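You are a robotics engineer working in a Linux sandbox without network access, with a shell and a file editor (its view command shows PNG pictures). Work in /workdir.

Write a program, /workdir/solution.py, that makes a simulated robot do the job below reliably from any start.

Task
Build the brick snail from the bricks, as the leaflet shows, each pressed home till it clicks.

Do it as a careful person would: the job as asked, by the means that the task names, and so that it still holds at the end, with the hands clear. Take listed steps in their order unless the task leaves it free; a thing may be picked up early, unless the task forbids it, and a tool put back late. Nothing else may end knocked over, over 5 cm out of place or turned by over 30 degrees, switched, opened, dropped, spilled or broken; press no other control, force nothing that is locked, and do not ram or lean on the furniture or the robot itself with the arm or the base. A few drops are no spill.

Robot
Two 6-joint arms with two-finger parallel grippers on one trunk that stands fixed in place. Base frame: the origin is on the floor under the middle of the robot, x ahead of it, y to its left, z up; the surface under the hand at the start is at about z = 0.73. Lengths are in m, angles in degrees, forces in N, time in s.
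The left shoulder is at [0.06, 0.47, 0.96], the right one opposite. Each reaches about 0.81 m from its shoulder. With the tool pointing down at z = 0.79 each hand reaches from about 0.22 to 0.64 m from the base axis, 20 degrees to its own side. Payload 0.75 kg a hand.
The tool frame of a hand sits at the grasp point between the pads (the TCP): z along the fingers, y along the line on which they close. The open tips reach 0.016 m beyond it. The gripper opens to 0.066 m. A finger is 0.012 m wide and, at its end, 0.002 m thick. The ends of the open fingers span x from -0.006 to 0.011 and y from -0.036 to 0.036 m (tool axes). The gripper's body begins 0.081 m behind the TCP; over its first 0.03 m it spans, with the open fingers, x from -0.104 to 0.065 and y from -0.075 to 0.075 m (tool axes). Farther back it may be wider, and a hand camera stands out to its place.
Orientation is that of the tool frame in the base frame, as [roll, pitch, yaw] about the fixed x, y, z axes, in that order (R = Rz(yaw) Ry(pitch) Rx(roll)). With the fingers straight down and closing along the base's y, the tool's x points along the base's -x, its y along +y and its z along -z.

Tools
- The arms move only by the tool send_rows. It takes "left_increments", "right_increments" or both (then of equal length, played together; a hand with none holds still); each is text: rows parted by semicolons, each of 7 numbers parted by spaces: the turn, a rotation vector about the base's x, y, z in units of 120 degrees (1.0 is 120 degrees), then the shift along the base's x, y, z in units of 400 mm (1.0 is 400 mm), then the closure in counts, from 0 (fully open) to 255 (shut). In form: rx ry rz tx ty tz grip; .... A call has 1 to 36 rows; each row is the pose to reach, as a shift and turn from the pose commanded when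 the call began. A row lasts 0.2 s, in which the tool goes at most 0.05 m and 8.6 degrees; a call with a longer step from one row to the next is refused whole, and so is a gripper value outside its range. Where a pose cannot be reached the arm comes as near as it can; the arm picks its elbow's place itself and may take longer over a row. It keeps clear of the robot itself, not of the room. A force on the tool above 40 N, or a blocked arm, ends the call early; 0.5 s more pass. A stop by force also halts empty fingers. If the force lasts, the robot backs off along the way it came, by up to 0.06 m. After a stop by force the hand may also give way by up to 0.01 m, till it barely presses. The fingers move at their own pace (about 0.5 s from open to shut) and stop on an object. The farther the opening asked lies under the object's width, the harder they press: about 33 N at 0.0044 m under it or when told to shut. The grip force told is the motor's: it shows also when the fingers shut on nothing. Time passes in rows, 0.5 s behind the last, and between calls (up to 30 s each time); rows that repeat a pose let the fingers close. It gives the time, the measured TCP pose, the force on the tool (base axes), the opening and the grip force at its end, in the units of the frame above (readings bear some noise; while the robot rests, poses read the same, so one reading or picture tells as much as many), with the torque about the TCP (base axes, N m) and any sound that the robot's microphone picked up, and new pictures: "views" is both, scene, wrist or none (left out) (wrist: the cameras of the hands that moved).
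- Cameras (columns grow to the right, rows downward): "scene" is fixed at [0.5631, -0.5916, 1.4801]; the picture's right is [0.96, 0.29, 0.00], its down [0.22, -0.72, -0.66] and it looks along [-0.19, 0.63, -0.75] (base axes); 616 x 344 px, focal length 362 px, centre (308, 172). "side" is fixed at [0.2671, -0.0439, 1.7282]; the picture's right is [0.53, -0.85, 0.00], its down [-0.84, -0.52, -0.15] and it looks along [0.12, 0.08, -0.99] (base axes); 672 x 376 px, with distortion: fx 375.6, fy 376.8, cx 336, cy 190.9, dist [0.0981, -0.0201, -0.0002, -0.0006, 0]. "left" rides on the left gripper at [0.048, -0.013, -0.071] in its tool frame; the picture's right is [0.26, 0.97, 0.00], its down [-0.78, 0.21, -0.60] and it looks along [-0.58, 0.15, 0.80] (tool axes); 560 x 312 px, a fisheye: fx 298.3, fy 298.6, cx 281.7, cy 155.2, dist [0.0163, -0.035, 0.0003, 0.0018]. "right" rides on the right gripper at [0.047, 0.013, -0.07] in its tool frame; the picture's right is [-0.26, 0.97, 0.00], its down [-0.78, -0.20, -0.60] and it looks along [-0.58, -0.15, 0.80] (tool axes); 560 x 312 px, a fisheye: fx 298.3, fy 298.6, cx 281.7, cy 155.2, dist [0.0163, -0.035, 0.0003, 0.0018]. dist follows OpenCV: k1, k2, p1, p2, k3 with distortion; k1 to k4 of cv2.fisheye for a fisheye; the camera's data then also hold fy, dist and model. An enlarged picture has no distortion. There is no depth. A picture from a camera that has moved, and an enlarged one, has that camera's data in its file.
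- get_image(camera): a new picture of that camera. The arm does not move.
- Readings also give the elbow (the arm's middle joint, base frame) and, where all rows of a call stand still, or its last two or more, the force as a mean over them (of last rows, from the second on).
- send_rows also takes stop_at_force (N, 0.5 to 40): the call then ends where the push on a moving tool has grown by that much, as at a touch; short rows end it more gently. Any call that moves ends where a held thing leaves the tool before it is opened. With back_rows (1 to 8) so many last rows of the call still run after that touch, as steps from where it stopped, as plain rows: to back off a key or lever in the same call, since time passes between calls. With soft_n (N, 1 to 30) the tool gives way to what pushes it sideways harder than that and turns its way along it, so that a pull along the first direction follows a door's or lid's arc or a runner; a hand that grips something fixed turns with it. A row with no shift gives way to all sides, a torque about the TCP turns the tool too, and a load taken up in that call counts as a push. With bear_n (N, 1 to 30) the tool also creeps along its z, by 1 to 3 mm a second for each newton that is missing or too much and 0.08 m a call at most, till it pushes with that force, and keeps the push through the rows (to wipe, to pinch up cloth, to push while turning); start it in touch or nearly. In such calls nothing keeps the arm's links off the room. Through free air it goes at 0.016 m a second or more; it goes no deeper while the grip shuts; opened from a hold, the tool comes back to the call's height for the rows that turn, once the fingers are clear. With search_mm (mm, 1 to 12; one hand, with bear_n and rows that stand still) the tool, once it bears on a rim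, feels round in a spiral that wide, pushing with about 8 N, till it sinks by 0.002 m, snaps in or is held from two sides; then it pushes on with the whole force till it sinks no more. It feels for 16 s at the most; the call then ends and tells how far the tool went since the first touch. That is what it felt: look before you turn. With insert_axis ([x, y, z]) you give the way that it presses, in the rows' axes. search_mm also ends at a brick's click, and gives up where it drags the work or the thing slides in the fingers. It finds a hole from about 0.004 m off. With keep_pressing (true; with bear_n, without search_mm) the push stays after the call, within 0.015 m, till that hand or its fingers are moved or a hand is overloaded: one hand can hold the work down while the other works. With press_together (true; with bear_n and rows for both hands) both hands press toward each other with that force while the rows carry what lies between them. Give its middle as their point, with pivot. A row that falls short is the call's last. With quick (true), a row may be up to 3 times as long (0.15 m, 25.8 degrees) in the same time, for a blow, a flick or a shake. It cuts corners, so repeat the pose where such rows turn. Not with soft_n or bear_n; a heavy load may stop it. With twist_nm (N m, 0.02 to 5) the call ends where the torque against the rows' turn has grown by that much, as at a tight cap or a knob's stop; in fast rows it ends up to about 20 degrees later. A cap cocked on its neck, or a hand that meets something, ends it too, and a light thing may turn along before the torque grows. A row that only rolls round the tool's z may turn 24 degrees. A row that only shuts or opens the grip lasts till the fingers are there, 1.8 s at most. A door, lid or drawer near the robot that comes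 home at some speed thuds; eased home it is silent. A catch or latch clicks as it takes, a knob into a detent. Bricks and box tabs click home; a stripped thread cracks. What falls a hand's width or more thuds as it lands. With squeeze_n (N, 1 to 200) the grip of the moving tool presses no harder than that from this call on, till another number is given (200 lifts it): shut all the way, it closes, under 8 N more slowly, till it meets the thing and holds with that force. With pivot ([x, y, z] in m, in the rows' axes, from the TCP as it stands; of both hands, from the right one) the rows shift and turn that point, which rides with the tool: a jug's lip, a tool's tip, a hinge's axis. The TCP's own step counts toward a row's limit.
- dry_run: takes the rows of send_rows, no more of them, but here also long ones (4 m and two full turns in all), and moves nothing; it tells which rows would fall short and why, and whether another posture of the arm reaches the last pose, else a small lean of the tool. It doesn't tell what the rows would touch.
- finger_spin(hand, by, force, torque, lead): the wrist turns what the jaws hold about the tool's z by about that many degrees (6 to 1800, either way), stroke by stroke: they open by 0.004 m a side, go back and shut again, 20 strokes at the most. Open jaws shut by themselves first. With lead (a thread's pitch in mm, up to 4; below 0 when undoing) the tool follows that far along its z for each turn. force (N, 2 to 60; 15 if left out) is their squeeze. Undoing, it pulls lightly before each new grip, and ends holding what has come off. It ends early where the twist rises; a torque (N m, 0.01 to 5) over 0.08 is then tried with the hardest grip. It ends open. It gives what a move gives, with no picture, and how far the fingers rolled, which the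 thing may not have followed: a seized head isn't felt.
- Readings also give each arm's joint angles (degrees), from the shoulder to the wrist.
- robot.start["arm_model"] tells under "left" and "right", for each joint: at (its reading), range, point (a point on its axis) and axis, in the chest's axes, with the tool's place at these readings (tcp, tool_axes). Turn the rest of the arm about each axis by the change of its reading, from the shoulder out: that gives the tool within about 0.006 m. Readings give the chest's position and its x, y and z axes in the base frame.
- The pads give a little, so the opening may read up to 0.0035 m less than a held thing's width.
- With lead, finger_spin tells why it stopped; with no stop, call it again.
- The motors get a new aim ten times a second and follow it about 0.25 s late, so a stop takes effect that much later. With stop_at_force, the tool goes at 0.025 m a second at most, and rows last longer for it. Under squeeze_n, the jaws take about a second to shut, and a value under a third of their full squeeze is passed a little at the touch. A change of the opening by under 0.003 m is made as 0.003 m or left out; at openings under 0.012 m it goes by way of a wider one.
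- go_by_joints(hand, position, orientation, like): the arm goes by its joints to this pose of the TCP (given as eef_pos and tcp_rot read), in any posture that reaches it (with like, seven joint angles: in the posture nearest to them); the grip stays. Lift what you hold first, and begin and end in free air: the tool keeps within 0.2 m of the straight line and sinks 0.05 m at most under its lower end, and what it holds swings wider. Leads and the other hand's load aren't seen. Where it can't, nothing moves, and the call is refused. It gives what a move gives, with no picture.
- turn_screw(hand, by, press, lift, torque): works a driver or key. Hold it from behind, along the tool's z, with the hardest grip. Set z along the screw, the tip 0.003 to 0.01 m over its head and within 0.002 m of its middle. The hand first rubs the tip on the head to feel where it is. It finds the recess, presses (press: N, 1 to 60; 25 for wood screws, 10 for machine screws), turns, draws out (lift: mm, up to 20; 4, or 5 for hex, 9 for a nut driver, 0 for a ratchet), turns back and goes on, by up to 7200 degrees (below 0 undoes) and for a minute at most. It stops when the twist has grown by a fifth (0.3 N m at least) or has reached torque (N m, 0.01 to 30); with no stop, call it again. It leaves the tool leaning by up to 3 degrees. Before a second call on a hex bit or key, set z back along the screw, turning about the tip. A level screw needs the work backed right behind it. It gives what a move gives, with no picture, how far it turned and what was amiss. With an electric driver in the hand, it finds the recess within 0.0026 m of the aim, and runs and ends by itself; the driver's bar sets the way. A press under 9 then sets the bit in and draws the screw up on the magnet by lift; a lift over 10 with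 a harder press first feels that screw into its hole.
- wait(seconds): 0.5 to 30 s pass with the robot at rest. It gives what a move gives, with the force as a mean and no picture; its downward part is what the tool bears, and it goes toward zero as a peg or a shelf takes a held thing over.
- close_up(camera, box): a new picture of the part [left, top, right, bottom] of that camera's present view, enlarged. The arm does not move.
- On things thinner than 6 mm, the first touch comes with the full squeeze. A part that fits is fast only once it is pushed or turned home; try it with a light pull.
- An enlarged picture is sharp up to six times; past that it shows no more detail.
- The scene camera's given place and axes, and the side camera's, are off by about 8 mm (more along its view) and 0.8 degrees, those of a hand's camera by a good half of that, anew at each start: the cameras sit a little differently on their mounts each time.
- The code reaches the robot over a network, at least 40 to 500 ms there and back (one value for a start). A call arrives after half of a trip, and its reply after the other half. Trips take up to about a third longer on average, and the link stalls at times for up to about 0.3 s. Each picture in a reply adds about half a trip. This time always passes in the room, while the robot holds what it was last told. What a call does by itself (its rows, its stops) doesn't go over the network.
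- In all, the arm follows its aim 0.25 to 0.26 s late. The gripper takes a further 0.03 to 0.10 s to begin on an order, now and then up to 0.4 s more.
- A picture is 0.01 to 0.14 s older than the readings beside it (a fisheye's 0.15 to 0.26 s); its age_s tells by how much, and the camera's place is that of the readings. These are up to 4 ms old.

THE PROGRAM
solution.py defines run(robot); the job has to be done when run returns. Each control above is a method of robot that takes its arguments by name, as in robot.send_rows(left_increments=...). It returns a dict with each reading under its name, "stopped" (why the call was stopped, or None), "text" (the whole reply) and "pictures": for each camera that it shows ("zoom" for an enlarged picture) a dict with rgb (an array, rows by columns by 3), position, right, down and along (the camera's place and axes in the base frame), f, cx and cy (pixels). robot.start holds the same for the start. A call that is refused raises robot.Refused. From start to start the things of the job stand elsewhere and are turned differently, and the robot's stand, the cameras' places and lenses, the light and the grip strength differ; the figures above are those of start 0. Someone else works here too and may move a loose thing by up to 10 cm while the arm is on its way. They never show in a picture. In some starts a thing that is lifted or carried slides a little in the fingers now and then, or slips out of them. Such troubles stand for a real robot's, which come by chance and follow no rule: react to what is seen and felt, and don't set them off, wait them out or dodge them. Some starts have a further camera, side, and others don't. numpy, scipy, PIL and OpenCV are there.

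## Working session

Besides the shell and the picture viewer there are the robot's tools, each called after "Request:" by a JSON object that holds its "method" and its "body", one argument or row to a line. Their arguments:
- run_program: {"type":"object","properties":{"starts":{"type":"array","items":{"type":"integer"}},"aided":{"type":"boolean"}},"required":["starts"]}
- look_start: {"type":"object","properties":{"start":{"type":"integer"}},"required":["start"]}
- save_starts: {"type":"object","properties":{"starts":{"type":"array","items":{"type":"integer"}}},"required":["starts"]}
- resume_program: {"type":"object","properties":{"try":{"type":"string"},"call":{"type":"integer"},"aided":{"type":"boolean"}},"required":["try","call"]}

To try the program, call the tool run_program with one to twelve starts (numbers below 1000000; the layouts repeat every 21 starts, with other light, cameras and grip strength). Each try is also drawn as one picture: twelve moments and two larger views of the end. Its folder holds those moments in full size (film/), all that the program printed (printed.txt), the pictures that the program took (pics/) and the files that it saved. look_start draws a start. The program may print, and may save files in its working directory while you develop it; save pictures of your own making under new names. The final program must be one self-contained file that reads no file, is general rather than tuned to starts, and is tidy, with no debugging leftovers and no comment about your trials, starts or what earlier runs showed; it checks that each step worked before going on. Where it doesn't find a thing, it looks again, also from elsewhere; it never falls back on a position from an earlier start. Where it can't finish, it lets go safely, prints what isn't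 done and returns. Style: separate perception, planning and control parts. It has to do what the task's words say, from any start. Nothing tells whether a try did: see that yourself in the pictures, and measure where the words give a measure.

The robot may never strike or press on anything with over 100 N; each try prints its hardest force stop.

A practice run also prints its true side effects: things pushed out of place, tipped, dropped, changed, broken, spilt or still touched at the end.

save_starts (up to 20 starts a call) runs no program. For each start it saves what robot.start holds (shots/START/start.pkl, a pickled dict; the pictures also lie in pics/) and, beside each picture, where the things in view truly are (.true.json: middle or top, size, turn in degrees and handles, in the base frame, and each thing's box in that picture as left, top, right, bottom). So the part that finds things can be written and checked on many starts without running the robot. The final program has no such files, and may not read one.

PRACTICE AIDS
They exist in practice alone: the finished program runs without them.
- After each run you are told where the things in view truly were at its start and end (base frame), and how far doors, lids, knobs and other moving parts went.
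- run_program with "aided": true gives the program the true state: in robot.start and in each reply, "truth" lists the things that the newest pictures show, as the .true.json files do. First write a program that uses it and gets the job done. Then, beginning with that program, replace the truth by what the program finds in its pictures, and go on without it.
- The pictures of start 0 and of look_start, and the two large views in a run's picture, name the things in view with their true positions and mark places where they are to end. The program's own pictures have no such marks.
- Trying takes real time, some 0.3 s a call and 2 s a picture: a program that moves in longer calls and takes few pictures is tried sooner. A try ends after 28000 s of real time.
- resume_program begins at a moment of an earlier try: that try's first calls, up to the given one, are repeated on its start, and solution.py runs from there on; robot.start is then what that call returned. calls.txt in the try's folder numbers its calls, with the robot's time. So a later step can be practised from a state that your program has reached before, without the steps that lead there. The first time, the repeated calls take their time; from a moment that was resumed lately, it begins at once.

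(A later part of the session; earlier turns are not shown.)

```bash
cd /workdir; cat src/h_arm.py; cat dev/dbg.py; cat dev/lg.sh
```

```text
# ======================================================================================
# Control: one arm, its gripper and its camera.
# ======================================================================================

STIFFNESS = np.array([43.0, 265.0, 190.0, 10.0, 37.0, 10.4])
BIAS_SPREAD = np.array([1.5, 1.5, 1.5, 2.5, 2.5, 2.5]) * DEG
HAND_VIEW = [80, 0, 480, 222]


class Setback(Exception):
    """A step did not work out, and the table has to be looked over again."""


class Give:
    """How far soft joints trail their aims: by their sag, by the play that friction leaves, and by a local trim."""

    def __init__(self, chain):
        self.chain, self.trim = chain, np.zeros(6)
        self.terms = np.tile([0.0, 1.0], (6, 1))
        self.doubt = np.tile(np.diag([0.25 * DEG, 0.5]) ** 2, (6, 1, 1))

    def _usual(self, q):
        reach = norm((self.chain.links(q)[1] - self.chain.shoulder)[:2])
        return DEG * np.array([[0, -0.05 - 2.75 * reach, -0.31, 0, 0, 0],
                               [0.12, 0.15 + 1.4 * reach, 0.12 + 0.7 * reach, 0.1, 0.16, 0.1]])

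    def sag(self, q):
        return self._usual(q)[0] + self.terms[:, 0] + self.trim

    def play(self, q):
        return self._usual(q)[1] * np.clip(self.terms[:, 1], 0.4, 2.2)

    def learn(self, aim, q, travel):
        """Takes in where the joints came to rest after they have moved by `travel` through free air."""
        if self.chain.stretch(self.chain.forward(q)) > SEAT_REACH:
            return
        sag, play = self._usual(q)
        for k in np.flatnonzero((np.abs(travel) > 0.5 * DEG) & (np.abs(travel) < 15 * DEG)):
            row, doubt = np.array([1, np.sign(travel[k]) * play[k]]), self.doubt[k]
            gain = doubt @ row / (row @ doubt @ row + (0.25 * DEG) ** 2)
            self.terms[k] += gain * np.clip(aim[k] - q[k] - sag[k] - row @ self.terms[k], -0.8 * DEG, 0.8 * DEG)
            self.doubt[k] = doubt - np.outer(gain, row @ doubt) + np.diag([0.02 * DEG, 0.02]) ** 2

    def correct(self, shortfall, gain):
        trim = self.trim + gain * shortfall
        self.trim = trim * min(1, 0.7 * DEG / (np.abs(trim).max() + 1e-9))


class Arm:
    """`tool` is where the hand truly is, as far as known: the reading, corrected by the chain's bias.

    `aim` is what the soft joints were last told. Rows only add to it, so after a stop it is merely a guess.
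    """

    def __init__(self, robot, side):
        self.robot, self.side = robot, side
        start = robot.start
        chest = pose(np.array(start["chest axes"]).T, start["chest position"])
        self.chain = Chain(start["arm_model"][side], chest)
        self.doubt = np.diag(BIAS_SPREAD ** 2)
        self.give = Give(self.chain)
        self.closure, self.sounds, self.popped = 0, "", False
        self._note(start)
        self.aim, self.aim_is_guess = self.joints + self.give.sag(self.joints), True
        self.looked_from = self.joints
        self.mount = inverse(self.chain.forward(self.joints)) @ View(start["pictures"][side]).frame

    def _note(self, reply):
        self.reply = reply #D
        axes = Rotation.from_euler("xyz", reply[self.side + "_tcp_rot"], degrees=True).as_matrix()
        self.joints = self.chain.solve(pose(axes, reply[self.side + "_eef_pos"]))
        self.opening = reply[self.side + "_gripper_width"]
        self.squeeze = reply[self.side + "_grip_force"]
        self.force = reply.get(self.side + "_mean force", reply[self.side + "_ft_force"])
        self.moment = reply[self.side + "_moment"]

    def _call(self, control, **arguments):
        """Uses one of the robot's controls and notes what was heard meanwhile."""
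        try:
            reply = control(**arguments)
        except self.robot.Refused as refusal:
            raise Setback(f"a call was refused: {refusal}") from None
        lines = reply.get("text", "").splitlines()
        heard = "".join(line for line in lines if line.startswith("heard"))
        self.sounds, self.popped = self.sounds + heard, self.popped or "pop" in heard
        [log('      SOUND', line) for line in lines if line.startswith("heard")] #D
        return reply

    @property
    def tool(self):
        return self.chain.forward(self.joints + self.chain.bias)

    def _joints_for(self, frame):
        return self.chain.solve(frame, self.joints + self.chain.bias) - self.chain.bias

    def _send(self, aims):
        """Plays joint aims as rows and rests on the last. Returns why the call was stopped, if it was."""
        rows = []
        for aim in aims:
            rows += self.chain.steps(rows[-1] if rows else self.aim, aim)
        rows += rows[-1:] * 2
        while rows:
            part, rows = rows[:36], rows[36:]
            steps = [difference(self.chain.forward(q), self.chain.forward(self.aim)) for q in part]
            numbers = [" ".join(f"{v:.6f}" for v in np.r_[s[3:] / (120 * DEG), s[:3] / 0.4]) for s in steps]
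            text = ";".join(f"{row} {self.closure}" for row in numbers)
            reply = self._call(self.robot.send_rows, **{self.side + "_increments": text}, views="none")
            self._note(reply)
            self.aim = part[-1]
            [log('      TEXT', line) for line in reply['text'].splitlines() if ':' not in line[:24] and not line.startswith('heard') and 'joints allow' not in line] #D
            if reply["stopped"] or "out of reach" in reply["text"]:
                log('      STOPPED', reply["stopped"], self.force, (self.aim - self.joints) / DEG, (self._felt_aim() - self.joints) / DEG) #D
                self.aim, self.aim_is_guess = self._felt_aim(), True
                return reply["stopped"] or "it cannot reach that far"
        return None

    def _felt_aim(self):
        """The aim that the joints are pulled toward, reckoned from the force that the stiff ones read."""
        stretch = -np.r_[self.force, self.moment] @ self.chain.jacobian(self.joints) / STIFFNESS
        return self.joints + self.give.sag(self.joints) + stretch * (0, 1, 1, 0, 1, 0)

    def _confirm_aim(self):
        """Tells the robot the aim outright. The tool has to be in free air."""
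        frame, like = self.chain.forward(self.aim), np.zeros(7)
        like[self.chain.used] = self.aim / DEG
        angles = Rotation.from_matrix(frame[:3, :3]).as_euler("xyz", degrees=True)
        with suppress(Setback):
            self._note(self._call(self.robot.go_by_joints, hand=self.side, position=frame[:3, 3].tolist(),
                                  orientation=angles.tolist(), like=like.tolist()))
            self.aim_is_guess = False
        log('      confirm', self.aim_is_guess, (self.aim - self.joints) / DEG) #D

    def _line(self, start, end, pace):
        """Joint aims that take the TCP along a straight line, easing in and out."""
        a, b = self.chain.forward(start), self.chain.forward(end)
        effort = max(norm(b[:3, 3] - a[:3, 3]) / 0.045, np.abs(end - start).max() / (12 * DEG),
                     norm(difference(b, a)[3:]) / (8 * DEG), 1e-6)
        count = int(np.ceil(1.3 * effort / pace))
        shares = np.arange(1, count + 1) / count
        aims = []
        for share in 0.5 * (shares + 0.5 - 0.5 * np.cos(np.pi * shares)):
            q = start + share * (end - start)
            aims.append(self.chain.solve(pose(self.chain.forward(q)[:3, :3], (a + share * (b - a))[:3, 3]), q))
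        return aims

    def go(self, *goals, pace=1.0, into_touch=False):
        """Moves the tool through these poses, leading each joint by its sag and its play."""
        if apart(goals[-1], self.tool) > 0.05:
            self.give.trim = np.zeros(6)
        aims, last, at = [], self.aim, self.joints
        for goal in goals:
            q = self._joints_for(goal)
            lead = np.where(np.abs(q - at) > 0.3 * self.give.play(q), np.sign(q - at), 0)
            taut = at + self.give.sag(at) + lead * self.give.play(at)
            aims += self._line(last, taut, 1.0) + self._line(taut, q + self.give.sag(q) + lead * self.give.play(q), pace)
            last, at, travel = aims[-1], q, q - at
        stopped = self._send(aims)
        if stopped:
            raise Setback(f"the {self.side} arm was stopped: {stopped}")
        if self.aim_is_guess:
            if not into_touch and norm(self.chain.jacobian(at)[:3] @ travel) > 20 * MM:
                self._confirm_aim()
        elif not into_touch and norm(self.chain.jacobian(at)[:3] @ travel) < 45 * MM:
            self.give.learn(self.aim, self.joints, travel)
        log('      go', fmt(difference(self.tool, goals[-1])), 't %.0f' % self.reply['time'], 'w', self.opening, self.force, 'sync', (self._felt_aim() - self.aim)[[1, 2, 4]] / DEG) #D

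    def settle(self, goal, tolerance):
        """Brings the tool to a pose in free air. If the joints fall short, it comes again from a run-up."""
        self.go(goal, pace=0.6)
        for tries in range(4):
            if self.miss(goal) < tolerance:
                return
            if tries:
                self.give.correct(self._joints_for(goal) - self.joints, 0.6)
            self.go(self.run_up(goal, unit(self.chain.shoulder - goal[:3, 3])), pace=0.6)
            self.go(goal, pace=0.4)

    def dip(self, goal, height):
        """Comes straight down to a pose from this height above it. Returns whether it got there."""
        for _ in range(4):
            self.settle(raised(goal, height), 1.8 * MM)
            self.go(goal, pace=0.4, into_touch=True)
            miss = difference(goal, self.tool)
            if abs(miss[2]) < 2.2 * MM and norm(miss[:2]) < 3.5 * MM:
                return True
            if abs(miss[2]) < 5 * MM:
                self.give.correct(self._joints_for(raised(self.tool, miss[2])) - self.joints, 0.6)
        return False

    def miss(self, goal):
        return norm(difference(goal, self.tool)[:3])

    def run_up(self, frame, away):
        """A pose a little above `frame` and toward `away`, from which every joint has to move to reach it."""
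        q = self.chain.solve(frame)
        outward = unit((frame[:3, 3] - self.chain.shoulder) * (1, 1, 0))
        back = self.chain.solve(shift(*np.copysign(5 * MM, outward @ away) * outward + 7 * MM * UP) @ frame)
        sides = np.where(away @ self.chain.jacobian(q)[:3] < 0, -1, 1)
        return self.chain.forward(back + np.array([0.3 * sides[0], 0, 0, 0.45 * sides[3], 0, 0.5]) * DEG)

    def swoop(self, over, goal, touch, gain):
        """Goes from a run-up to `over` and straight down toward `goal`; learns from where it lands.

        The tool is expected to be held up at the pose `touch` or under it.
        """
        middle, end = self._joints_for(over), self._joints_for(goal)
        lead = np.sign(middle - self.joints)
        lead[[1, 4]] = np.sign(end - middle)[[1, 4]]
        path = np.r_[np.linspace(self.joints, middle, 4), np.linspace(middle, end, 4)[1:]]
        if self._send(path + self.give.sag(end) + lead * self.give.play(end)):
            raise Setback("the arm was stopped on its way down")
        wanted = raised(touch, min(self.tool[2, 3] - touch[2, 3], 0))
        self.give.correct(self._joints_for(wanted) - self.joints, gain)

    def push(self, force, way=-UP):
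        """Leans on what the tool touches, by loading each joint's spring in proportion."""
        torque = force * way @ self.chain.jacobian(self.joints + self.chain.bias)[:3]
        lead = self.give.play(self.joints) * np.clip(torque / 0.3, -1, 1)
        goal = self.joints + self.give.sag(self.joints) + torque / STIFFNESS + lead
        count = 2 + int(np.abs(goal - self.aim).max() / (0.6 * DEG))
        self._send(np.linspace(self.aim, goal, count)[1:])
        log('      push', force, self.force, 'sync', (self._felt_aim() - self.aim)[[1, 2, 4]] / DEG, 'xyz', self.tool[:3, 3] / MM, 'w', self.opening) #D

    def grip(self, opening):
        self.closure = int(np.clip(round(255 * (1 - opening / FULL_OPENING)), 0, 255))
        self._send([self.aim])

    def look(self):
        view = View(self._call(self.robot.close_up, camera=self.side, box=HAND_VIEW)["pictures"]["zoom"])
        view.frame = self.tool @ self.mount
        block_fingers(view, self.mount, self.opening)
        moved = min(norm(self.joints - self.looked_from), 1)
        self.doubt = self.doubt + np.eye(6) * ((0.03 * DEG) ** 2 + (0.6 * DEG) ** 2 * moved)
        self.looked_from = self.joints
        return view

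    def _sensitivity(self, place):
        """How a thing that is seen at this place moves with the bias of each joint."""
        jacobian = self.chain.jacobian(self.joints + self.chain.bias)
        jacobian[:3] += np.cross(jacobian[3:].T, place - self.tool[:3, 3]).T
        return jacobian

    def measure(self, view, bodies, guess, unsure, slack, screens=()):
        """Fits a group that is near `guess`, with the covariance `unsure`, both in the base frame."""
        jacobian = self._sensitivity(guess[:3, 3])
        axes = np.kron(np.eye(2), view.frame[:3, :3])
        stiffness = axes.T @ np.linalg.inv(jacobian @ self.doubt @ jacobian.T + unsure) @ axes
        seen = inverse(view.frame) @ guess
        return refine(view, bodies, seen, slack, (seen, stiffness), screens)

    def learn(self, view, fit, known, unsure):
        """Corrects the bias by a fit of something whose pose is `known` with the covariance `unsure`."""
        seen = view.frame @ fit.pose
        jacobian = self._sensitivity(seen[:3, 3])
        axes = np.kron(np.eye(2), view.frame[:3, :3])
        blur = axes @ np.linalg.inv(fit.information + np.eye(6)) @ axes.T
        blur += covariance(0.2 * MM, 0.2 * MM, 0.1 * DEG, 0.1 * DEG)
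        gain = self.doubt @ jacobian.T @ np.linalg.inv(jacobian @ self.doubt @ jacobian.T + unsure + blur)
        self.chain.bias = self.chain.bias + gain @ difference(known, seen)
        self.doubt = self.doubt - gain @ jacobian @ self.doubt
        view.frame = self.tool @ self.mount


import pickle, builtins, time
np.set_printoptions(precision=3,suppress=True,linewidth=220)
LOG=open('log.txt','w')
def log(*a): builtins.print(*a,file=LOG,flush=True)
def fmt(d): return '[%6.1f %6.1f %6.1f |%5.1f %5.1f %5.1f]'%(*(d[:3]/MM),*(d[3:]/DEG))
def draw(view,bodies,frame,img=None,col=(0,255,255),screens=()):
    if img is None: img=np.ascontiguousarray(view.rgb[...,::-1]).copy()
    e=edges_in_sight(view,bodies,frame,screens)
    for p in view.project(apply(frame,e.point)):
        cv2.circle(img,tuple(np.rint(p*16).astype(int)),10,col,-1,cv2.LINE_AA,4)
    return img
N=[0]
def save(img,tag):
    N[0]+=1;cv2.imwrite('v%03d_%s.jpg'%(N[0],tag),img);log('      pic',N[0],tag)
def draw_top(top,F):
    img=np.ascontiguousarray(top.rgb[...,::-1]).copy()
    for f in F: draw(top,f.kind.alone,inverse(top.frame)@f.pose,img)
    save(img,'top')
def draw_plan(job): log('  LOOSE',[(str(p),np.round(p.pose[:2,3],3).tolist()) for p in job.layout.loose],job.layout.plate.pose[:2,3],yaw_of(job.layout.plate.pose)/DEG,[(b.pose[:2,3],b.half) for b in job.layout.ground.blocks])
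def checkpoint(job):
    r=job.robot;state=dict(builder=job.chains.index(job.builder) if job.builder else None,
        hands=[{k:v for k,v in h.__dict__.items() if k in('doubt','aim_is_guess','closure','aim','looked_from','mount','has_bearings')} for h in job.hands],gives=[(h.give.terms,h.give.doubt,h.chain.bias) for h in job.hands],
        plate=job.layout.plate.pose,loose=[(p.colour,KINDS_.index(p.kind),p.pose) for p in job.layout.loose],built=[LEAFLET.index(b) for b in job.layout.built],zooms=job.zooms,
        blocks=[tuple(b) for b in job.layout.ground.blocks],ground={k:(v.astype(np.float16) if v.dtype!=bool else v) for k,v in job.layout.ground.__dict__.items() if k not in('grid','blocks')})
    t=max(h.reply['time'] for h in job.hands);pickle.dump(state,open('ck_%06.1f.pkl'%t,'wb'));log('  checkpoint',t)
KINDS_=[TWO,THREE,FOUR,SLOPE,ROUND,PLATE]
def restore(robot,path):
    now=robot.start
    class R:
        start=pickle.load(open('/workdir/shots/0/start.pkl','rb'))
    job=Job(R);job.robot=robot;state=pickle.load(open(path,'rb'));job.zooms=state['zooms']
    for k,(h,d) in enumerate(zip(job.hands,state['hands'])):
        h.__dict__.update(d);h.robot=robot;h._note(now);h.give.terms,h.give.doubt,h.chain.bias=state['gives'][k]
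    job.builder=None if state['builder'] is None else job.chains[state['builder']]
    L=job.layout;L.plate=Piece('green',PLATE,state['plate']);L.built=[LEAFLET[k] for k in state['built']]
    L.loose=[Piece(c,KINDS_[k],p) for c,k,p in state['loose']];G=L.ground=Ground.__new__(Ground)
    G.__dict__.update({k:(v.astype(np.float32) if v.dtype!=bool else v) for k,v in state['ground'].items()})
    G.grid=np.stack(np.broadcast_arrays(np.arange(AREA_NEAR,AREA_FAR,G.CELL)[:,None],np.arange(-AREA_SIDE,AREA_SIDE,G.CELL),TABLE),-1)
    G.blocks=[Column(*b) for b in state.get('blocks',[])]
    return job
#!/bin/bash
# lg.sh run_folder [from-pattern] : compact log
grep -v "joints allow\|TRUTH\|checkpoint" /workdir/runs/$1/log.txt | sed 's/  */ /g' | cut -c1-${W:-150}
```

```bash
cd /workdir; for s in 4 14 16 20; do echo "#### $s"; W=150 dev/lg.sh 034_start$s | grep -n "=====\|SETBACK\|SET \|RELAY\|DRAG\|STOP\|HANGS\|TOP\|MEND\|TEXT\|SITE\|BEYOND\|WAY" | grep -v "attempts [123] heard: click$" | grep -v "=====\|RELAY" | head -30; done
```

```text
#### 4
15:SITE [0.06 0.47 0.96] [ 15.0 45.0 0.0 | 0.0 0.0 0.0]
81: SET yellow 2x4 brick attempts 2 
100: TOP 
115: TOP 
132: TOP 
149: TOP 
243: SET yellow 2x4 brick attempts 5 heard: click
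425: SET white 2x3 brick attempts 4 heard: click
540: SET blue 2x4 brick attempts 4 heard: click
548:SITE [0.06 0.47 0.96] [ 30.0 30.0 0.0 | 0.0 0.0 0.0]
661: SET red 2x2 slope attempts 4 heard: click
#### 14
17:SITE [0.06 0.47 0.96] [ 0.0 0.0 0.0 | 0.0 0.0 0.0]
202: SET yellow 2x2 slope attempts 4 heard: click
250:SETBACK the white 2x3 brick is not where it was seen
606: HANGS
794: MEND yellow 2x3 brick 
805: MEND red 2x2 slope 
816: MEND white 2x2 brick 
827: MEND red 2x2 slope 
850: TOP 
871: TOP 
892: TOP 
913: TOP 
#### 16
19:SITE [ 0.06 -0.47 0.96] [-120.0 -105.0 0.0 | 0.0 0.0 -30.0]
44:SITE [ 0.06 -0.47 0.96] [-120.0 -105.0 0.0 | 0.0 0.0 -30.0]
210: SET yellow 2x2 slope attempts 4 heard: click
682:SETBACK the red 2x2 slope cannot be brought within reach
818:SETBACK the red 2x2 slope cannot be brought within reach
955:SETBACK the red 2x2 slope cannot be brought within reach
1090:SETBACK the red 2x2 slope cannot be brought within reach
1154: TEXT stopped in row 1 (right hand): the force on the tool passed its limit at 40 N (the readings are from after the stop); the commanded pose is now 
1155: STOPPED stopped in row 1 (right hand): the force on the tool passed its limit at 40 N (the readings are from after the stop); the commanded pose is n
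1226:SETBACK the red 2x2 slope cannot be brought within reach
1357:SETBACK the red 2x2 slope cannot be brought within reach
#### 20
15:SITE [ 0.06 -0.47 0.96] [ -30.0 -30.0 0.0 | 0.0 0.0 0.0]
167: SET yellow 2x4 brick attempts 4 heard: click
608:SETBACK the plate is not where it was seen
646:SETBACK the plate is not where it was seen
709:SETBACK the plate is not where it was seen
746:SETBACK the plate is not where it was seen
793:SETBACK the plate is not where it was seen
830:SETBACK the plate is not where it was seen
```

```bash
cd /workdir; W=170 dev/lg.sh 034_start4 | sed -n 55,152p; grep -n -i "heard" runs/034_start4/log.txt | head -20
```

```text
 pic 7 site
 go [ 1.2 -0.1 0.6 | 0.0 -0.1 -0.0] t 119 w 0.0304 [0.38, -1.28, 2.06] sync [-0.625 -0.339 0.434]
 held 0.71 n337 [ -0.0 0.0 0.0 | -0.0 -0.0 0.0]
 sight plate 12 rise 0 0.68 0.76 n759 [ 0.7 -0.3 -0.4 | -0.0 0.1 0.1]
 pic 8 site
 REL [ -0.9 1.3 4.9 | 0.2 -0.0 -0.2]
 go [ -0.2 0.2 0.5 | 0.2 -0.3 -0.3] t 124 w 0.0304 [5.03, -7.36, -3.13] sync [0.77 0.379 2.74 ]
 held 0.71 n337 [ 0.0 0.0 -0.0 | -0.0 -0.0 -0.0]
 hang? 0.15 [ 0.7 1.5 7.6 | -6.6 2.1 0.8]
 sight plate 12 rise 0 0.67 0.76 n763 [ 0.1 0.0 0.2 | 0.1 -0.1 -0.1]
 pic 9 site
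 REL [ 0.1 0.4 3.9 | 0.2 -0.1 0.2]
 push 24 [4.71, -7.58, 24.24] sync [-0.464 0.723 2.411] xyz [322.634 36.033 768.842] w 0.0304
 held 0.73 n337 [ -0.1 0.0 0.1 | -0.1 -0.2 0.0]
 sight plate 12 rise 0 0.69 0.79 n787 [ 0.1 0.0 0.7 | -0.2 0.1 0.2]
 pic 10 site
 REL [ -0.2 -0.0 1.7 | -0.2 0.7 -0.0]
 push 20 [2.67, -4.42, 25.42] sync [0.194 0.602 1.643] xyz [321.837 37.675 765.179] w 0.0304
 push 23 [4.9, -7.99, 28.71] sync [0.001 1.337 2.196] xyz [321.958 37.853 764.268] w 0.0304
 push 26 [5.13, -8.45, 31.85] sync [0.118 1.291 2.576] xyz [321.874 38.042 763.256] w 0.0304
 push 29 [4.39, -7.1, 33.7] sync [-0.042 1.26 2.391] xyz [321.791 38.124 762.041] w 0.0304
 push 0 [3.36, -5.63, 0.57] sync [0.249 0.721 1.56 ] xyz [321.591 38.127 762.142] w 0.0304
 held 0.74 n332 [ -0.0 0.0 -3.6 | 0.1 0.7 0.1]
 sight plate 12 rise 0 0.69 0.78 n774 [ -0.9 1.7 -0.7 | 0.1 0.0 0.0]
 pic 11 site
 REL [ -0.2 -0.1 -0.0 | 0.1 0.4 0.0]
 SET yellow 2x4 brick attempts 2 
 push 0 [3.06, -5.22, -1.48] sync [0.057 0.584 1.703] xyz [321.668 37.808 762.762] w 0.0304
 go [ -0.5 0.3 0.5 | -0.1 -0.1 -0.0] t 144 w 0.0394 [1.22, -1.86, -3.76] sync [0.39 0.746 0.534]
 sight plate 12 rise 0 0.71 0.79 n1567 [ -0.4 -0.1 0.3 | -0.1 -0.1 -0.0]
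 pic 12 locate
 sight plate 12 rise 0 0.71 0.79 n1567 [ 0.0 -0.0 -0.0 | 0.0 0.0 -0.0]
 misfit yellow 2x4 brick 0.77 n361 [ -0.1 -0.0 0.1 | -0.0 0.3 0.0]
 go [ -0.6 0.4 0.2 | 0.0 -0.2 0.1] t 150 w 0.0137 [1.16, -0.73, -3.78] sync [0.359 0.553 0.236]
 sight plate 12 rise 0 0.73 0.79 n1024 [ -0.1 -0.0 -0.0 | 0.1 0.0 -0.0]
 pic 13 locate
 go [ -1.1 1.4 -1.5 | -0.0 -0.1 0.1] t 153 w 0.0137 [0.52, -1.15, 1.64] sync [-0.806 0.413 -0.134]
 go [ -0.7 1.7 -0.5 | 0.0 0.1 0.2] t 154 w 0.0137 [3.98, -6.59, -3.46] sync [0.581 0.694 2.14 ]
 go [ -0.7 1.0 1.2 | 0.4 0.1 0.1] t 156 w 0.0137 [-3.74, 6.1, 1.0] sync [-1.057 -0.218 -1.627]
 go [ -0.8 1.5 1.3 | 0.4 0.1 0.0] t 158 w 0.0137 [0.36, -0.26, 4.41] sync [-0.578 0.017 0.613]
 push 20 [2.69, -4.33, 26.34] sync [-0.076 0.925 1.493] xyz [319.882 39.524 776.277] w 0.0144
 push 23 [3.33, -4.64, 28.66] sync [-0.025 0.904 2.235] xyz [319.895 39.715 776.277] w 0.0144
 push 26 [5.43, -8.04, 33.55] sync [0.241 1.366 2.712] xyz [319.802 39.707 776.175] w 0.014
 push 0 [0.58, -0.79, 0.02] sync [-0.013 0.092 0.263] xyz [319.625 40.413 776.276] w 0.0137
 go [ -0.1 1.1 -0.3 | 0.3 0.1 -0.1] t 167 w 0.0137 [0.23, -0.17, -3.85] sync [0.508 0.183 0.362]
 TOP 
 sight plate 12 rise 0 0.72 0.79 n1570 [ -0.1 0.4 0.3 | -0.0 0.0 -0.2]
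 pic 14 locate
 sight plate 12 rise 0 0.72 0.79 n1570 [ 0.0 -0.0 0.0 | -0.0 0.0 0.0]
 misfit yellow 2x4 brick 0.79 n361 [ 0.0 -0.0 0.3 | -0.1 0.1 0.0]
 go [ 1.0 1.6 -0.5 | 0.1 -0.3 0.2] t 173 w 0.0137 [-3.43, 5.26, 1.36] sync [-1.058 0.159 -2.192]
 sight plate 12 rise 0 0.73 0.79 n986 [ 0.2 0.1 -0.2 | 0.1 0.0 0.1]
 pic 15 locate
 go [ 0.4 1.5 -0.1 | 0.4 0.0 0.1] t 175 w 0.0137 [-1.35, 2.04, 1.8] sync [-0.774 -0.19 -0.484]
 go [ -0.3 1.5 1.3 | 0.4 0.0 0.2] t 177 w 0.0133 [-0.76, 0.89, 6.1] sync [-0.484 -0.033 -0.051]
 push 20 [3.18, -4.51, 28.12] sync [0.2 0.984 1.8 ] xyz [320.629 39.95 776.286] w 0.0137
 push 23 [4.51, -6.31, 28.04] sync [-0.172 1.238 2.296] xyz [320.554 40.233 776.286] w 0.014
 push 26 [6.02, -8.48, 34.2] sync [0.257 1.594 2.62 ] xyz [320.583 40.717 775.981] w 0.0137
 push 0 [-0.12, 0.09, -0.48] sync [-0.155 -0.076 0.095] xyz [319.703 41.54 776.487] w 0.0137
 go [ -0.8 1.9 0.0 | 0.4 0.1 -0.0] t 186 w 0.0137 [0.04, -0.03, -3.79] sync [0.381 0.353 0.341]
 TOP 
 sight plate 12 rise 0 0.73 0.79 n1598 [ -0.2 -0.2 -0.0 | -0.0 0.0 -0.1]
 pic 16 locate
 sight plate 12 rise 0 0.73 0.79 n1598 [ 0.0 0.0 -0.0 | -0.0 0.0 -0.0]
 misfit yellow 2x4 brick 0.80 n361 [ 0.0 -0.0 0.3 | -0.1 0.1 0.0]
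 go [ 0.5 1.2 -0.5 | 0.1 -0.3 0.1] t 192 w 0.014 [-3.54, 5.02, 1.52] sync [-1.025 0.198 -2.056]
 sight plate 12 rise 0 0.73 0.79 n991 [ -0.4 -0.1 0.1 | 0.0 -0.0 -0.0]
 pic 17 locate
 go [ -0.1 1.8 -1.0 | 0.3 0.0 -0.2] t 195 w 0.014 [0.65, -0.62, 2.13] sync [-0.638 0.093 0.309]
 go [ 1.4 1.7 -0.6 | 0.3 0.1 -0.0] t 196 w 0.014 [4.39, -6.34, -3.36] sync [0.922 0.12 2.746]
 go [ 1.0 0.4 -0.0 | 0.3 -0.3 -0.1] t 198 w 0.014 [-3.86, 5.5, 1.55] sync [-0.896 -0.357 -1.879]
 go [ -0.1 0.9 1.2 | 0.2 -0.2 -0.1] t 200 w 0.0137 [0.93, -1.13, 7.59] sync [-0.243 0.497 0.581]
 push 20 [5.28, -7.41, 25.87] sync [-0.058 1.356 2.416] xyz [320.109 39.366 776.147] w 0.0144
 push 23 [6.07, -7.87, 30.44] sync [0.114 1.545 2.6 ] xyz [320.442 39.84 776.248] w 0.0137
 push 26 [7.22, -10.29, 33.72] sync [0.167 1.759 2.794] xyz [320.367 40.123 776.247] w 0.0133
 push 0 [1.89, -2.87, -0.05] sync [0.074 0.379 1.11 ] xyz [319.675 40.54 776.449] w 0.014
 go [ 0.3 0.3 0.1 | 0.5 0.1 0.0] t 209 w 0.014 [0.31, -0.27, -3.93] sync [ 0.733 -0.293 0.908]
 TOP 
 sight plate 12 rise 0 0.72 0.79 n1572 [ -0.1 0.8 0.1 | -0.0 -0.0 0.1]
 pic 18 locate
 sight plate 12 rise 0 0.72 0.79 n1572 [ -0.0 -0.0 -0.0 | -0.0 -0.0 -0.0]
 misfit yellow 2x4 brick 0.79 n361 [ 0.0 -0.0 0.2 | -0.0 0.2 0.0]
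 go [ -0.7 1.3 -0.4 | 0.4 -0.1 -0.1] t 215 w 0.014 [-3.15, 4.74, 1.44] sync [-0.947 0.05 -1.745]
 sight plate 12 rise 0 0.72 0.79 n1028 [ 0.2 -0.0 -0.3 | 0.0 0.0 -0.0]
 pic 19 locate
 go [ -1.4 1.1 -0.5 | 0.5 0.0 -0.1] t 217 w 0.014 [0.36, -0.69, 2.46] sync [-0.619 -0.07 0.413]
 go [ -1.2 1.9 0.6 | 0.2 -0.3 0.2] t 219 w 0.014 [4.37, -6.85, -2.68] sync [0.472 0.893 2.266]
 go [ 0.1 1.4 -0.9 | 0.3 -0.1 -0.1] t 220 w 0.014 [-3.62, 5.65, 1.17] sync [-0.948 -0.097 -2.114]
 go [ 0.7 0.1 1.3 | -0.0 -0.2 -0.1] t 222 w 0.014 [-0.2, 0.59, 3.55] sync [-0.689 0.216 -0.155]
 push 20 [2.33, -3.55, 25.9] sync [-0.083 0.794 1.395] xyz [321.08 38.88 776.213] w 0.0137
 push 23 [2.05, -3.84, 30.26] sync [0.151 0.772 1.836] xyz [321.08 38.88 776.213] w 0.0137
 push 26 [5.11, -6.98, 34.42] sync [0.191 1.514 2.133] xyz [321.1 39.062 776.213] w 0.0137
 push 0 [0.3, -0.8, -0.44] sync [-0.166 0.18 0.261] xyz [320.333 40.075 776.617] w 0.014
 go [ -0.7 1.6 -1.3 | 0.2 0.0 0.1] t 231 w 0.014 [0.46, 0.14, -3.83] sync [ 0.416 0.485 -0.048]
 TOP 
===== yellow 2x4 brick
 go [ 1.2 0.6 -0.0 | -0.2 -0.3 0.0] t 236 w 0.014 [4.32, -0.75, -0.12] sync [0.499 0.213 1.075]
 go [ -1.6 -1.0 0.1 | -0.1 0.1 -0.4] t 240 w 0.0659 [-3.06, -0.54, -0.74] sync [-0.818 0.133 -0.833]
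242:      SOUND heard: click
245:  SET yellow 2x4 brick attempts 5 heard: click
306:      SOUND heard: click
309:  SET yellow 2x2 slope attempts 3 heard: click
357:      SOUND heard: click
360:  SET red 2x3 brick attempts 3 heard: click
427:      SOUND heard: click
430:  SET white 2x3 brick attempts 4 heard: click
466:      SOUND heard: click
469:  SET yellow 2x2 brick attempts 2 heard: click
544:      SOUND heard: click
547:  SET blue 2x4 brick attempts 4 heard: click
612:      SOUND heard: click
615:  SET white 2x2 brick attempts 1 heard: click
667:      SOUND heard: click
670:  SET red 2x2 slope attempts 4 heard: click
729:      SOUND heard: click
732:  SET white 2x2 brick attempts 2 heard: click
785:      SOUND heard: click
788:  SET red 2x2 slope attempts 2 heard: click
```

```bash
cd /workdir; W=170 dev/lg.sh 034_start14 | sed -n 735,850p
```

```text
 sight plate 12 rise 0 0.72 0.82 n1514 [ 0.0 -0.0 -0.0 | 0.0 0.0 0.0]
 misfit black round 0.69 n66 [ 0.1 -0.0 0.1 | -0.4 0.8 -0.0]
===== black round
RELAY black round [0.581 0.012] left 2.50 0.0316 lean [ 0.406 -0.406]
 go [ -0.6 0.7 -1.1 | 0.1 0.3 0.2] t 952 w 0.0317 [-0.25, 0.6, 1.85] sync [-0.7 -0.109 0.334]
 sight round 1 rise 0 0.64 0.68 n78 [ 0.3 -3.8 1.0 | -0.1 0.2 0.7]
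 pic 102 locate
 go [ -0.7 -0.5 -0.7 | 0.0 0.0 -0.2] t 954 w 0.0317 [-6.38, 5.68, 2.33] sync [-0.946 -0.093 -1.885]
 sight round 1 rise 0 0.61 0.64 n78 [ -0.3 0.1 1.2 | 0.0 -0.1 0.3]
 pic 103 locate
 go [ -0.1 0.8 0.0 | 0.1 0.3 -0.0] t 956 w 0.0317 [-0.04, 0.14, 2.11] sync [-0.659 -0.27 0.737]
 go [ -0.1 -1.1 -0.3 | -0.1 -0.1 0.2] t 958 w 0.0317 [-5.3, 4.72, 2.3] sync [-0.793 -0.277 -1.429]
 shut 0.0144 32.8
 go [ -1.1 -0.7 -2.3 | -0.1 0.3 -0.1] t 961 w 0.0144 [8.42, -8.09, -4.25] sync [1.048 0.045 2.312]
 held 0.69 n57 [ -0.6 0.1 0.2 | -0.1 -0.8 0.1]
 to [0.524 0.206]
 go [ 1.2 -0.9 0.5 | -0.5 -0.2 0.0] t 967 w 0.0144 [0.29, -0.3, 1.56] sync [-0.817 0.097 -0.327]
 held 0.68 n57 [ 0.1 -0.0 -0.4 | 0.0 -0.4 -0.0]
 go [ 1.4 -5.2 7.5 | -0.1 -0.1 -1.3] t 969 w 0.0144 [-7.33, 3.95, 10.35] sync [-0.766 -0.359 -2.742]
 SOUND heard: pop, click
 go [ -0.5 -0.3 0.5 | -0.4 -0.0 0.1] t 972 w 0.0233 [6.83, -5.75, -3.92] sync [0.598 0.59 2.691]
PICK black round [0.526 0.201] 0.05 0.0316
 go [ 1.6 -1.0 2.0 | 0.0 -0.3 -0.0] t 978 w 0.0312 [4.28, -2.68, -0.75] sync [ 0.096 -0.113 1.824]
 sight round 1 rise 0 0.73 0.85 n77 [ -2.0 -8.4 -1.2 | -0.2 -0.1 -2.1]
 pic 104 locate
 go [ -0.2 0.6 -0.7 | -0.0 0.3 -0.0] t 980 w 0.0312 [-0.78, 0.63, 2.03] sync [-0.595 -0.391 -0.155]
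 sight round 1 rise 0 0.66 0.79 n77 [ 0.6 -0.3 -0.4 | 0.1 -0.3 -1.0]
 pic 105 locate
 go [ 0.1 -0.5 0.2 | -0.0 -0.0 0.0] t 982 w 0.0312 [-2.86, 1.91, 1.75] sync [-0.838 -0.314 -1.143]
 go [ -1.6 0.4 -0.6 | 0.1 0.4 -0.2] t 983 w 0.0312 [-2.42, 1.08, 2.16] sync [-0.765 -0.327 -0.614]
 SOUND heard: pop
 shut 0.0142 33.3
 go [ 1.2 -0.7 2.0 | -0.2 -0.1 -0.1] t 986 w 0.0142 [3.86, -1.78, -3.52] sync [0.555 0.002 1.009]
 held 0.64 n50 [ -0.6 0.2 0.4 | -0.2 1.1 0.0]
 go [ -0.4 -0.4 0.1 | 0.1 0.1 -0.3] t 989 w 0.0142 [5.44, -4.12, -1.34] sync [0.744 0.24 2.136]
 held 0.56 n51 [ 0.1 0.1 0.4 | -0.1 0.9 -0.1]
 sight plate 12 rise 0 0.74 0.81 n1663 [ 1.6 6.5 -0.7 | 0.2 0.0 0.3]
 pic 106 site
 go [ -0.2 -0.1 1.1 | -0.2 -0.1 0.0] t 992 w 0.0142 [0.68, -0.39, 2.24] sync [-0.727 0.064 0.151]
 held 0.63 n50 [ -0.4 0.1 0.7 | 0.0 0.2 -0.0]
 sight plate 12 rise 0 0.70 0.80 n1291 [ 0.1 0.0 0.3 | 0.0 0.1 0.1]
 pic 107 site
 REL [ -0.4 -0.3 2.7 | 0.1 0.2 -0.1]
 SOUND heard: click
 push 2.0 [2.65, -0.16, 8.46] sync [-0.011 0.499 0.366] xyz [421.46 206.586 824.362] w 0.0142
 push 0 [1.49, -0.7, -0.34] sync [-0.042 0.121 0.351] xyz [421.068 206.713 824.453] w 0.0142
 SET black round attempts 1 heard: click
 push 0 [1.76, -1.05, -0.21] sync [-0.002 0.166 0.435] xyz [421.07 206.715 824.553] w 0.0142
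 go [ -0.9 0.3 -0.8 | 0.1 0.2 0.2] t 1002 w 0.023 [0.49, -0.15, -3.87] sync [0.479 0.131 0.305]
 go [ -0.3 -0.0 0.7 | -0.0 -0.1 0.1] t 1008 w 0.0142 [0.58, -0.38, 2.49] sync [-0.707 0.096 0.117]
 sight plate 12 rise 0 0.67 0.76 n1078 [ -4.5 -3.5 0.2 | -0.6 0.1 -0.1]
 pic 108 locate
 go [ 0.2 -0.2 0.7 | -0.2 -0.3 0.1] t 1010 w 0.0142 [0.65, 0.38, 2.12] sync [-0.797 0.107 -0.269]
 go [ 0.0 -0.3 1.6 | -0.1 -0.2 -0.0] t 1012 w 0.0142 [0.22, -0.07, 4.92] sync [-0.583 0.174 -0.071]
 push 20 [5.93, -4.55, 26.47] sync [0.034 1.076 1.698] xyz [425.505 181.586 814.91 ] w 0.0139
 push 23 [6.13, -4.47, 32.07] sync [0.237 1.223 1.598] xyz [425.599 181.563 814.92 ] w 0.0139
 push 26 [7.07, -5.02, 35.54] sync [0.249 1.46 1.737] xyz [425.564 181.747 814.906] w 0.0137
 push 0 [2.2, -2.03, 0.65] sync [0.098 0.336 0.832] xyz [425.274 181.353 815.305] w 0.0142
 go [ -0.1 1.0 -0.7 | 0.0 -0.1 0.3] t 1020 w 0.0142 [0.93, -0.44, -3.72] sync [0.407 0.401 0.137]
 MEND yellow 2x3 brick 
 go [ -2.4 -0.8 -0.2 | -0.0 0.0 -0.2] t 1023 w 0.0142 [-4.6, 3.77, 0.1] sync [-1.094 0.148 -1.93 ]
 sight plate 12 rise 0 0.76 0.85 n1415 [ 0.7 1.0 0.4 | 0.7 -0.3 0.1]
 pic 109 locate
 go [ -0.8 -0.3 1.0 | -0.2 0.2 -0.1] t 1026 w 0.0142 [-0.19, 0.19, 1.3] sync [-0.895 -0.175 -0.082]
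 go [ 0.3 0.4 1.4 | 0.1 -0.1 0.3] t 1027 w 0.0142 [0.1, -0.07, 4.12] sync [-0.58 -0.012 0.125]
 push 20 [3.56, -3.54, 25.02] sync [-0.199 0.823 1.584] xyz [415.309 125.963 834.028] w 0.0134
 push 23 [4.79, -4.4, 29.56] sync [-0.034 1.108 1.923] xyz [415.383 126.052 834.021] w 0.0137
 push 26 [4.88, -5.01, 34.66] sync [0.203 1.208 1.88 ] xyz [415.479 126.135 834.034] w 0.0137
 push 0 [-0.24, 0.17, -0.83] sync [-0.114 -0.11 0.013] xyz [415.086 126.156 834.221] w 0.0142
 go [ -0.5 0.2 0.7 | 0.0 0.0 0.1] t 1036 w 0.0142 [0.81, -0.71, -3.22] sync [0.449 0.216 0.478]
 MEND red 2x2 slope 
 go [ -1.2 -1.6 0.2 | 0.1 -0.1 0.1] t 1038 w 0.0142 [-4.81, 4.36, -0.27] sync [-0.961 -0.334 -1.868]
 sight plate 12 rise 0 0.78 0.85 n1259 [ 0.2 0.5 0.2 | -0.0 -0.1 -0.0]
 pic 110 locate
 go [ -0.6 -0.6 1.2 | -0.0 -0.2 0.1] t 1040 w 0.0142 [0.54, -0.81, 1.78] sync [-0.848 -0.019 0.136]
 go [ -0.2 -0.6 1.1 | -0.0 -0.2 0.0] t 1042 w 0.0142 [0.02, -0.16, 4.46] sync [-0.551 0.046 -0.138]
 push 20 [2.56, -2.94, 26.32] sync [-0.036 0.587 1.114] xyz [410.311 101.83 833.731] w 0.0137
 push 23 [3.82, -3.85, 30.02] sync [0.006 0.81 1.384] xyz [410.311 101.931 833.731] w 0.0137
 push 26 [6.28, -6.25, 34.55] sync [0.208 1.259 2.098] xyz [410.291 101.938 833.711] w 0.0137
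 push 0 [-0.53, -0.29, -0.55] sync [-0.099 0.014 0.182] xyz [410.015 102.136 834.031] w 0.0142
 go [ 0.0 0.0 1.2 | 0.1 0.0 0.1] t 1050 w 0.0142 [0.55, -0.66, -3.36] sync [ 0.521 -0.062 0.615]
 MEND white 2x2 brick 
 go [ -2.3 -0.9 -0.6 | 0.2 -0.0 -0.2] t 1053 w 0.0142 [-5.25, 4.83, 0.04] sync [-1.021 -0.104 -2.093]
 sight plate 12 rise 0 0.78 0.84 n1239 [ -0.4 0.4 0.1 | 0.1 0.1 -0.0]
 pic 111 locate
 go [ -0.4 0.0 -0.0 | -0.1 0.2 -0.3] t 1055 w 0.0142 [0.17, -0.82, 2.27] sync [-0.686 0.001 0.129]
 go [ 0.0 -0.3 1.1 | -0.2 0.1 0.0] t 1057 w 0.0139 [0.5, -0.63, 5.43] sync [-0.403 0.199 0.235]
 push 20 [4.01, -4.28, 27.74] sync [0.094 0.952 1.487] xyz [406.023 78.288 833.822] w 0.0139
 push 23 [4.61, -4.8, 30.4] sync [0.077 0.899 1.667] xyz [406.123 78.389 833.822] w 0.0137
 push 26 [7.33, -7.42, 34.91] sync [0.288 1.421 2.569] xyz [406.105 78.396 833.802] w 0.0137
 push 0 [-2.44, 2.7, -0.67] sync [-0.252 -0.325 -0.942] xyz [405.911 78.083 834.616] w 0.0142
 go [ 0.2 0.2 0.0 | 0.1 0.1 0.1] t 1065 w 0.0142 [1.2, -1.11, -3.57] sync [ 0.665 -0.044 0.845]
 MEND red 2x2 slope 
 sight plate 12 rise 0 0.77 0.84 n1126 [ 0.2 -0.0 -0.3 | -0.0 -0.0 -0.1]
 pic 112 locate
 sight plate 12 rise 0 0.77 0.84 n1126 [ -0.0 0.0 -0.1 | -0.0 -0.0 -0.0]
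 misfit black round 0.00 n0 [ 0.0 -0.0 -0.0 | 0.0 0.0 0.0]
 go [ 1.0 0.4 0.6 | 0.1 0.0 0.2] t 1071 w 0.0 [5.87, -3.69, -1.58] sync [0.819 0.014 2.281]
 sight plate 12 rise 0 0.65 0.78 n756 [ -0.6 -0.6 0.3 | -0.2 -0.0 0.1]
 pic 113 locate
 go [ 1.5 0.3 1.5 | 0.3 0.0 -0.2] t 1073 w 0.0 [0.76, -0.23, 1.97] sync [-0.518 -0.554 0.662]
 go [ 1.0 0.7 0.3 | 0.0 -0.2 -0.1] t 1075 w 0.0 [5.39, -3.43, -2.37] sync [0.607 0.221 1.763]
 go [ -1.0 0.5 0.2 | 0.2 0.0 -0.2] t 1076 w 0.0 [-3.93, 2.68, 1.2] sync [-0.944 -0.042 -1.512]
 go [ 0.3 -0.4 0.1 | 0.0 -0.1 -0.0] t 1078 w 0.0 [0.56, -0.27, 2.3] sync [-0.571 -0.141 0.03 ]
 push 2.0 [0.33, -0.26, 2.45] sync [-0.608 -0.109 -0.215] xyz [419.977 205.466 831.179] w 0.0
 push 3.2 [-0.94, 0.67, 1.44] sync [-0.556 -0.372 -0.027] xyz [417.334 204.342 827.714] w 0.0
 push 4.4 [0.45, -0.12, 1.74] sync [-0.675 -0.184 -0.033] xyz [413.273 202.024 823.83 ] w 0.0
 push 5.6000000000000005 [0.61, -0.42, 2.34] sync [-0.651 0.004 -0.009] xyz [406.485 198.255 818.602] w 0.0
 push 6.800000000000001 [-0.14, 0.07, 1.6] sync [-0.624 -0.212 0.157] xyz [399.482 193.774 812.477] w 0.0
 push 8.0 [1.0, -0.35, 2.2] sync [-0.603 0.057 -0.133] xyz [391.789 189.711 804.81 ] w 0.0
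 push 9.200000000000001 [0.28, -0.3, 2.57] sync [-0.621 -0.152 -0.101] xyz [383.081 185.039 797.106] w 0.0
 push 10.400000000000002 [-0.36, 0.35, 1.99] sync [-0.589 -0.105 -0.002] xyz [373.335 180.575 787.801] w 0.0
 push 11.600000000000001 [0.68, -0.53, 1.96] sync [-0.547 -0.136 -0.01 ] xyz [362.679 175.314 777.804] w 0.0
 push 0 [-0.45, 0.61, -0.22] sync [-0.049 -0.118 -0.325] xyz [362.678 175.312 777.704] w 0.0
 go [ 0.5 0.6 -0.6 | 0.1 -0.3 0.2] t 1093 w 0.0 [0.63, 0.11, -3.31] sync [ 0.482 0.351 -0.001]
 TOP 
```

```bash
cd /workdir; cat dev/lib.py | head -40; python3 -c "
import cv2,glob,numpy as np
fs=[glob.glob('runs/034_start14/v%03d_*.jpg'%k)[0] for k in (101,103,104,105,106,107,108,109,113)]
ims=[cv2.resize(cv2.imread(f),(560,311)) for f in fs]
for im,f in zip(ims,fs): cv2.putText(im,f.split('/')[-1],(5,20),0,0.6,(0,0,255),2)
cv2.imwrite('/tmp/m.png',np.vstack([np.hstack(ims[i:i+3]) for i in (0,3,6)]))"
```

```text
import glob,sys,pickle,json,time,os
src=''.join(open(f).read() for f in sorted(glob.glob('/workdir/src/[a-y]_*.py')))
open('/tmp/_all.py','w').write(src)
exec(compile(src,'/tmp/_all.py','exec'))
sys.path.insert(0,'/workdir')
from dev.mont import mont
np.set_printoptions(precision=3,suppress=True,linewidth=200)
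def log(*a): pass
def save(*a): pass
def kind_of(name):
    if 'plate' in name: return PLATE
    if 'sloped' in name: return SLOPE
    if 'round' in name: return ROUND
    for k,v in (('by-two',TWO),('by-three',THREE),('by-four',FOUR)):
        if k in name: return v
def true_pose(t):
    return flat_pose(t['centre'][0],t['centre'][1],t['foot_top_z'][0],t['yaw']*DEG)
def draw(view,bodies,frame,img=None,col=(0,255,255),screens=(),k=1):
    if img is None: img=cv2.resize(np.ascontiguousarray(view.rgb[...,::-1]),None,fx=k,fy=k,interpolation=cv2.INTER_CUBIC)
    e=edges_in_sight(view,bodies,frame,screens)
    for p in view.project(apply(frame,e.point)):
        p=(p+.5)*k-.5
        cv2.circle(img,tuple(np.rint(p*16).astype(int)),14,col,-1,cv2.LINE_AA,4)
    return img
def fmt(d): return '[%6.1f %6.1f %6.1f | %5.1f %5.1f %5.1f]'%(*(d[:3]/MM),*(d[3:]/DEG))
from dev.plot import plot
BGR=dict(yellow=(0,190,240),red=(0,0,220),white=(200,200,200),blue=(220,60,0),black=(0,0,0),green=(60,160,40))
def draw_layout(L,title='',k=450,extra=()):
    im=np.full((int(.7*k),int(1.1*k),3),255,np.uint8)
    P=lambda p:np.rint(np.stack([(.58-p[...,1])*k,(.82-p[...,0])*k],-1)).astype(np.int32)
    g=L.ground.grid[::2,::2].reshape(-1,3)
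    for p in P(g[L.ground.room(g)>0]): cv2.circle(im,tuple(p),3,(225,240,245),-1)
    for p in P(g[L.ground.gap(g)<=0]): cv2.circle(im,tuple(p),2,(90,90,90),-1)
    for y in(.47,-.47):
        for r in(.57,.70): cv2.circle(im,tuple(P(np.array([.06,y]))),int(r*k),(180,180,180),1)
    def box(c,col,th=-1):
        q=P(apply(c.pose,box_corners((*-c.half,0),(*c.half,0))))
        cv2.drawContours(im,[cv2.convexHull(q)],-1,col,th)
    for p in [L.plate]+L.loose: box(column_of(p.kind,p.pose),BGR[p.colour])
    for b in L.built: box(column_of(b.kind,L.plate.pose@b.pose),BGR[b.colour])
```

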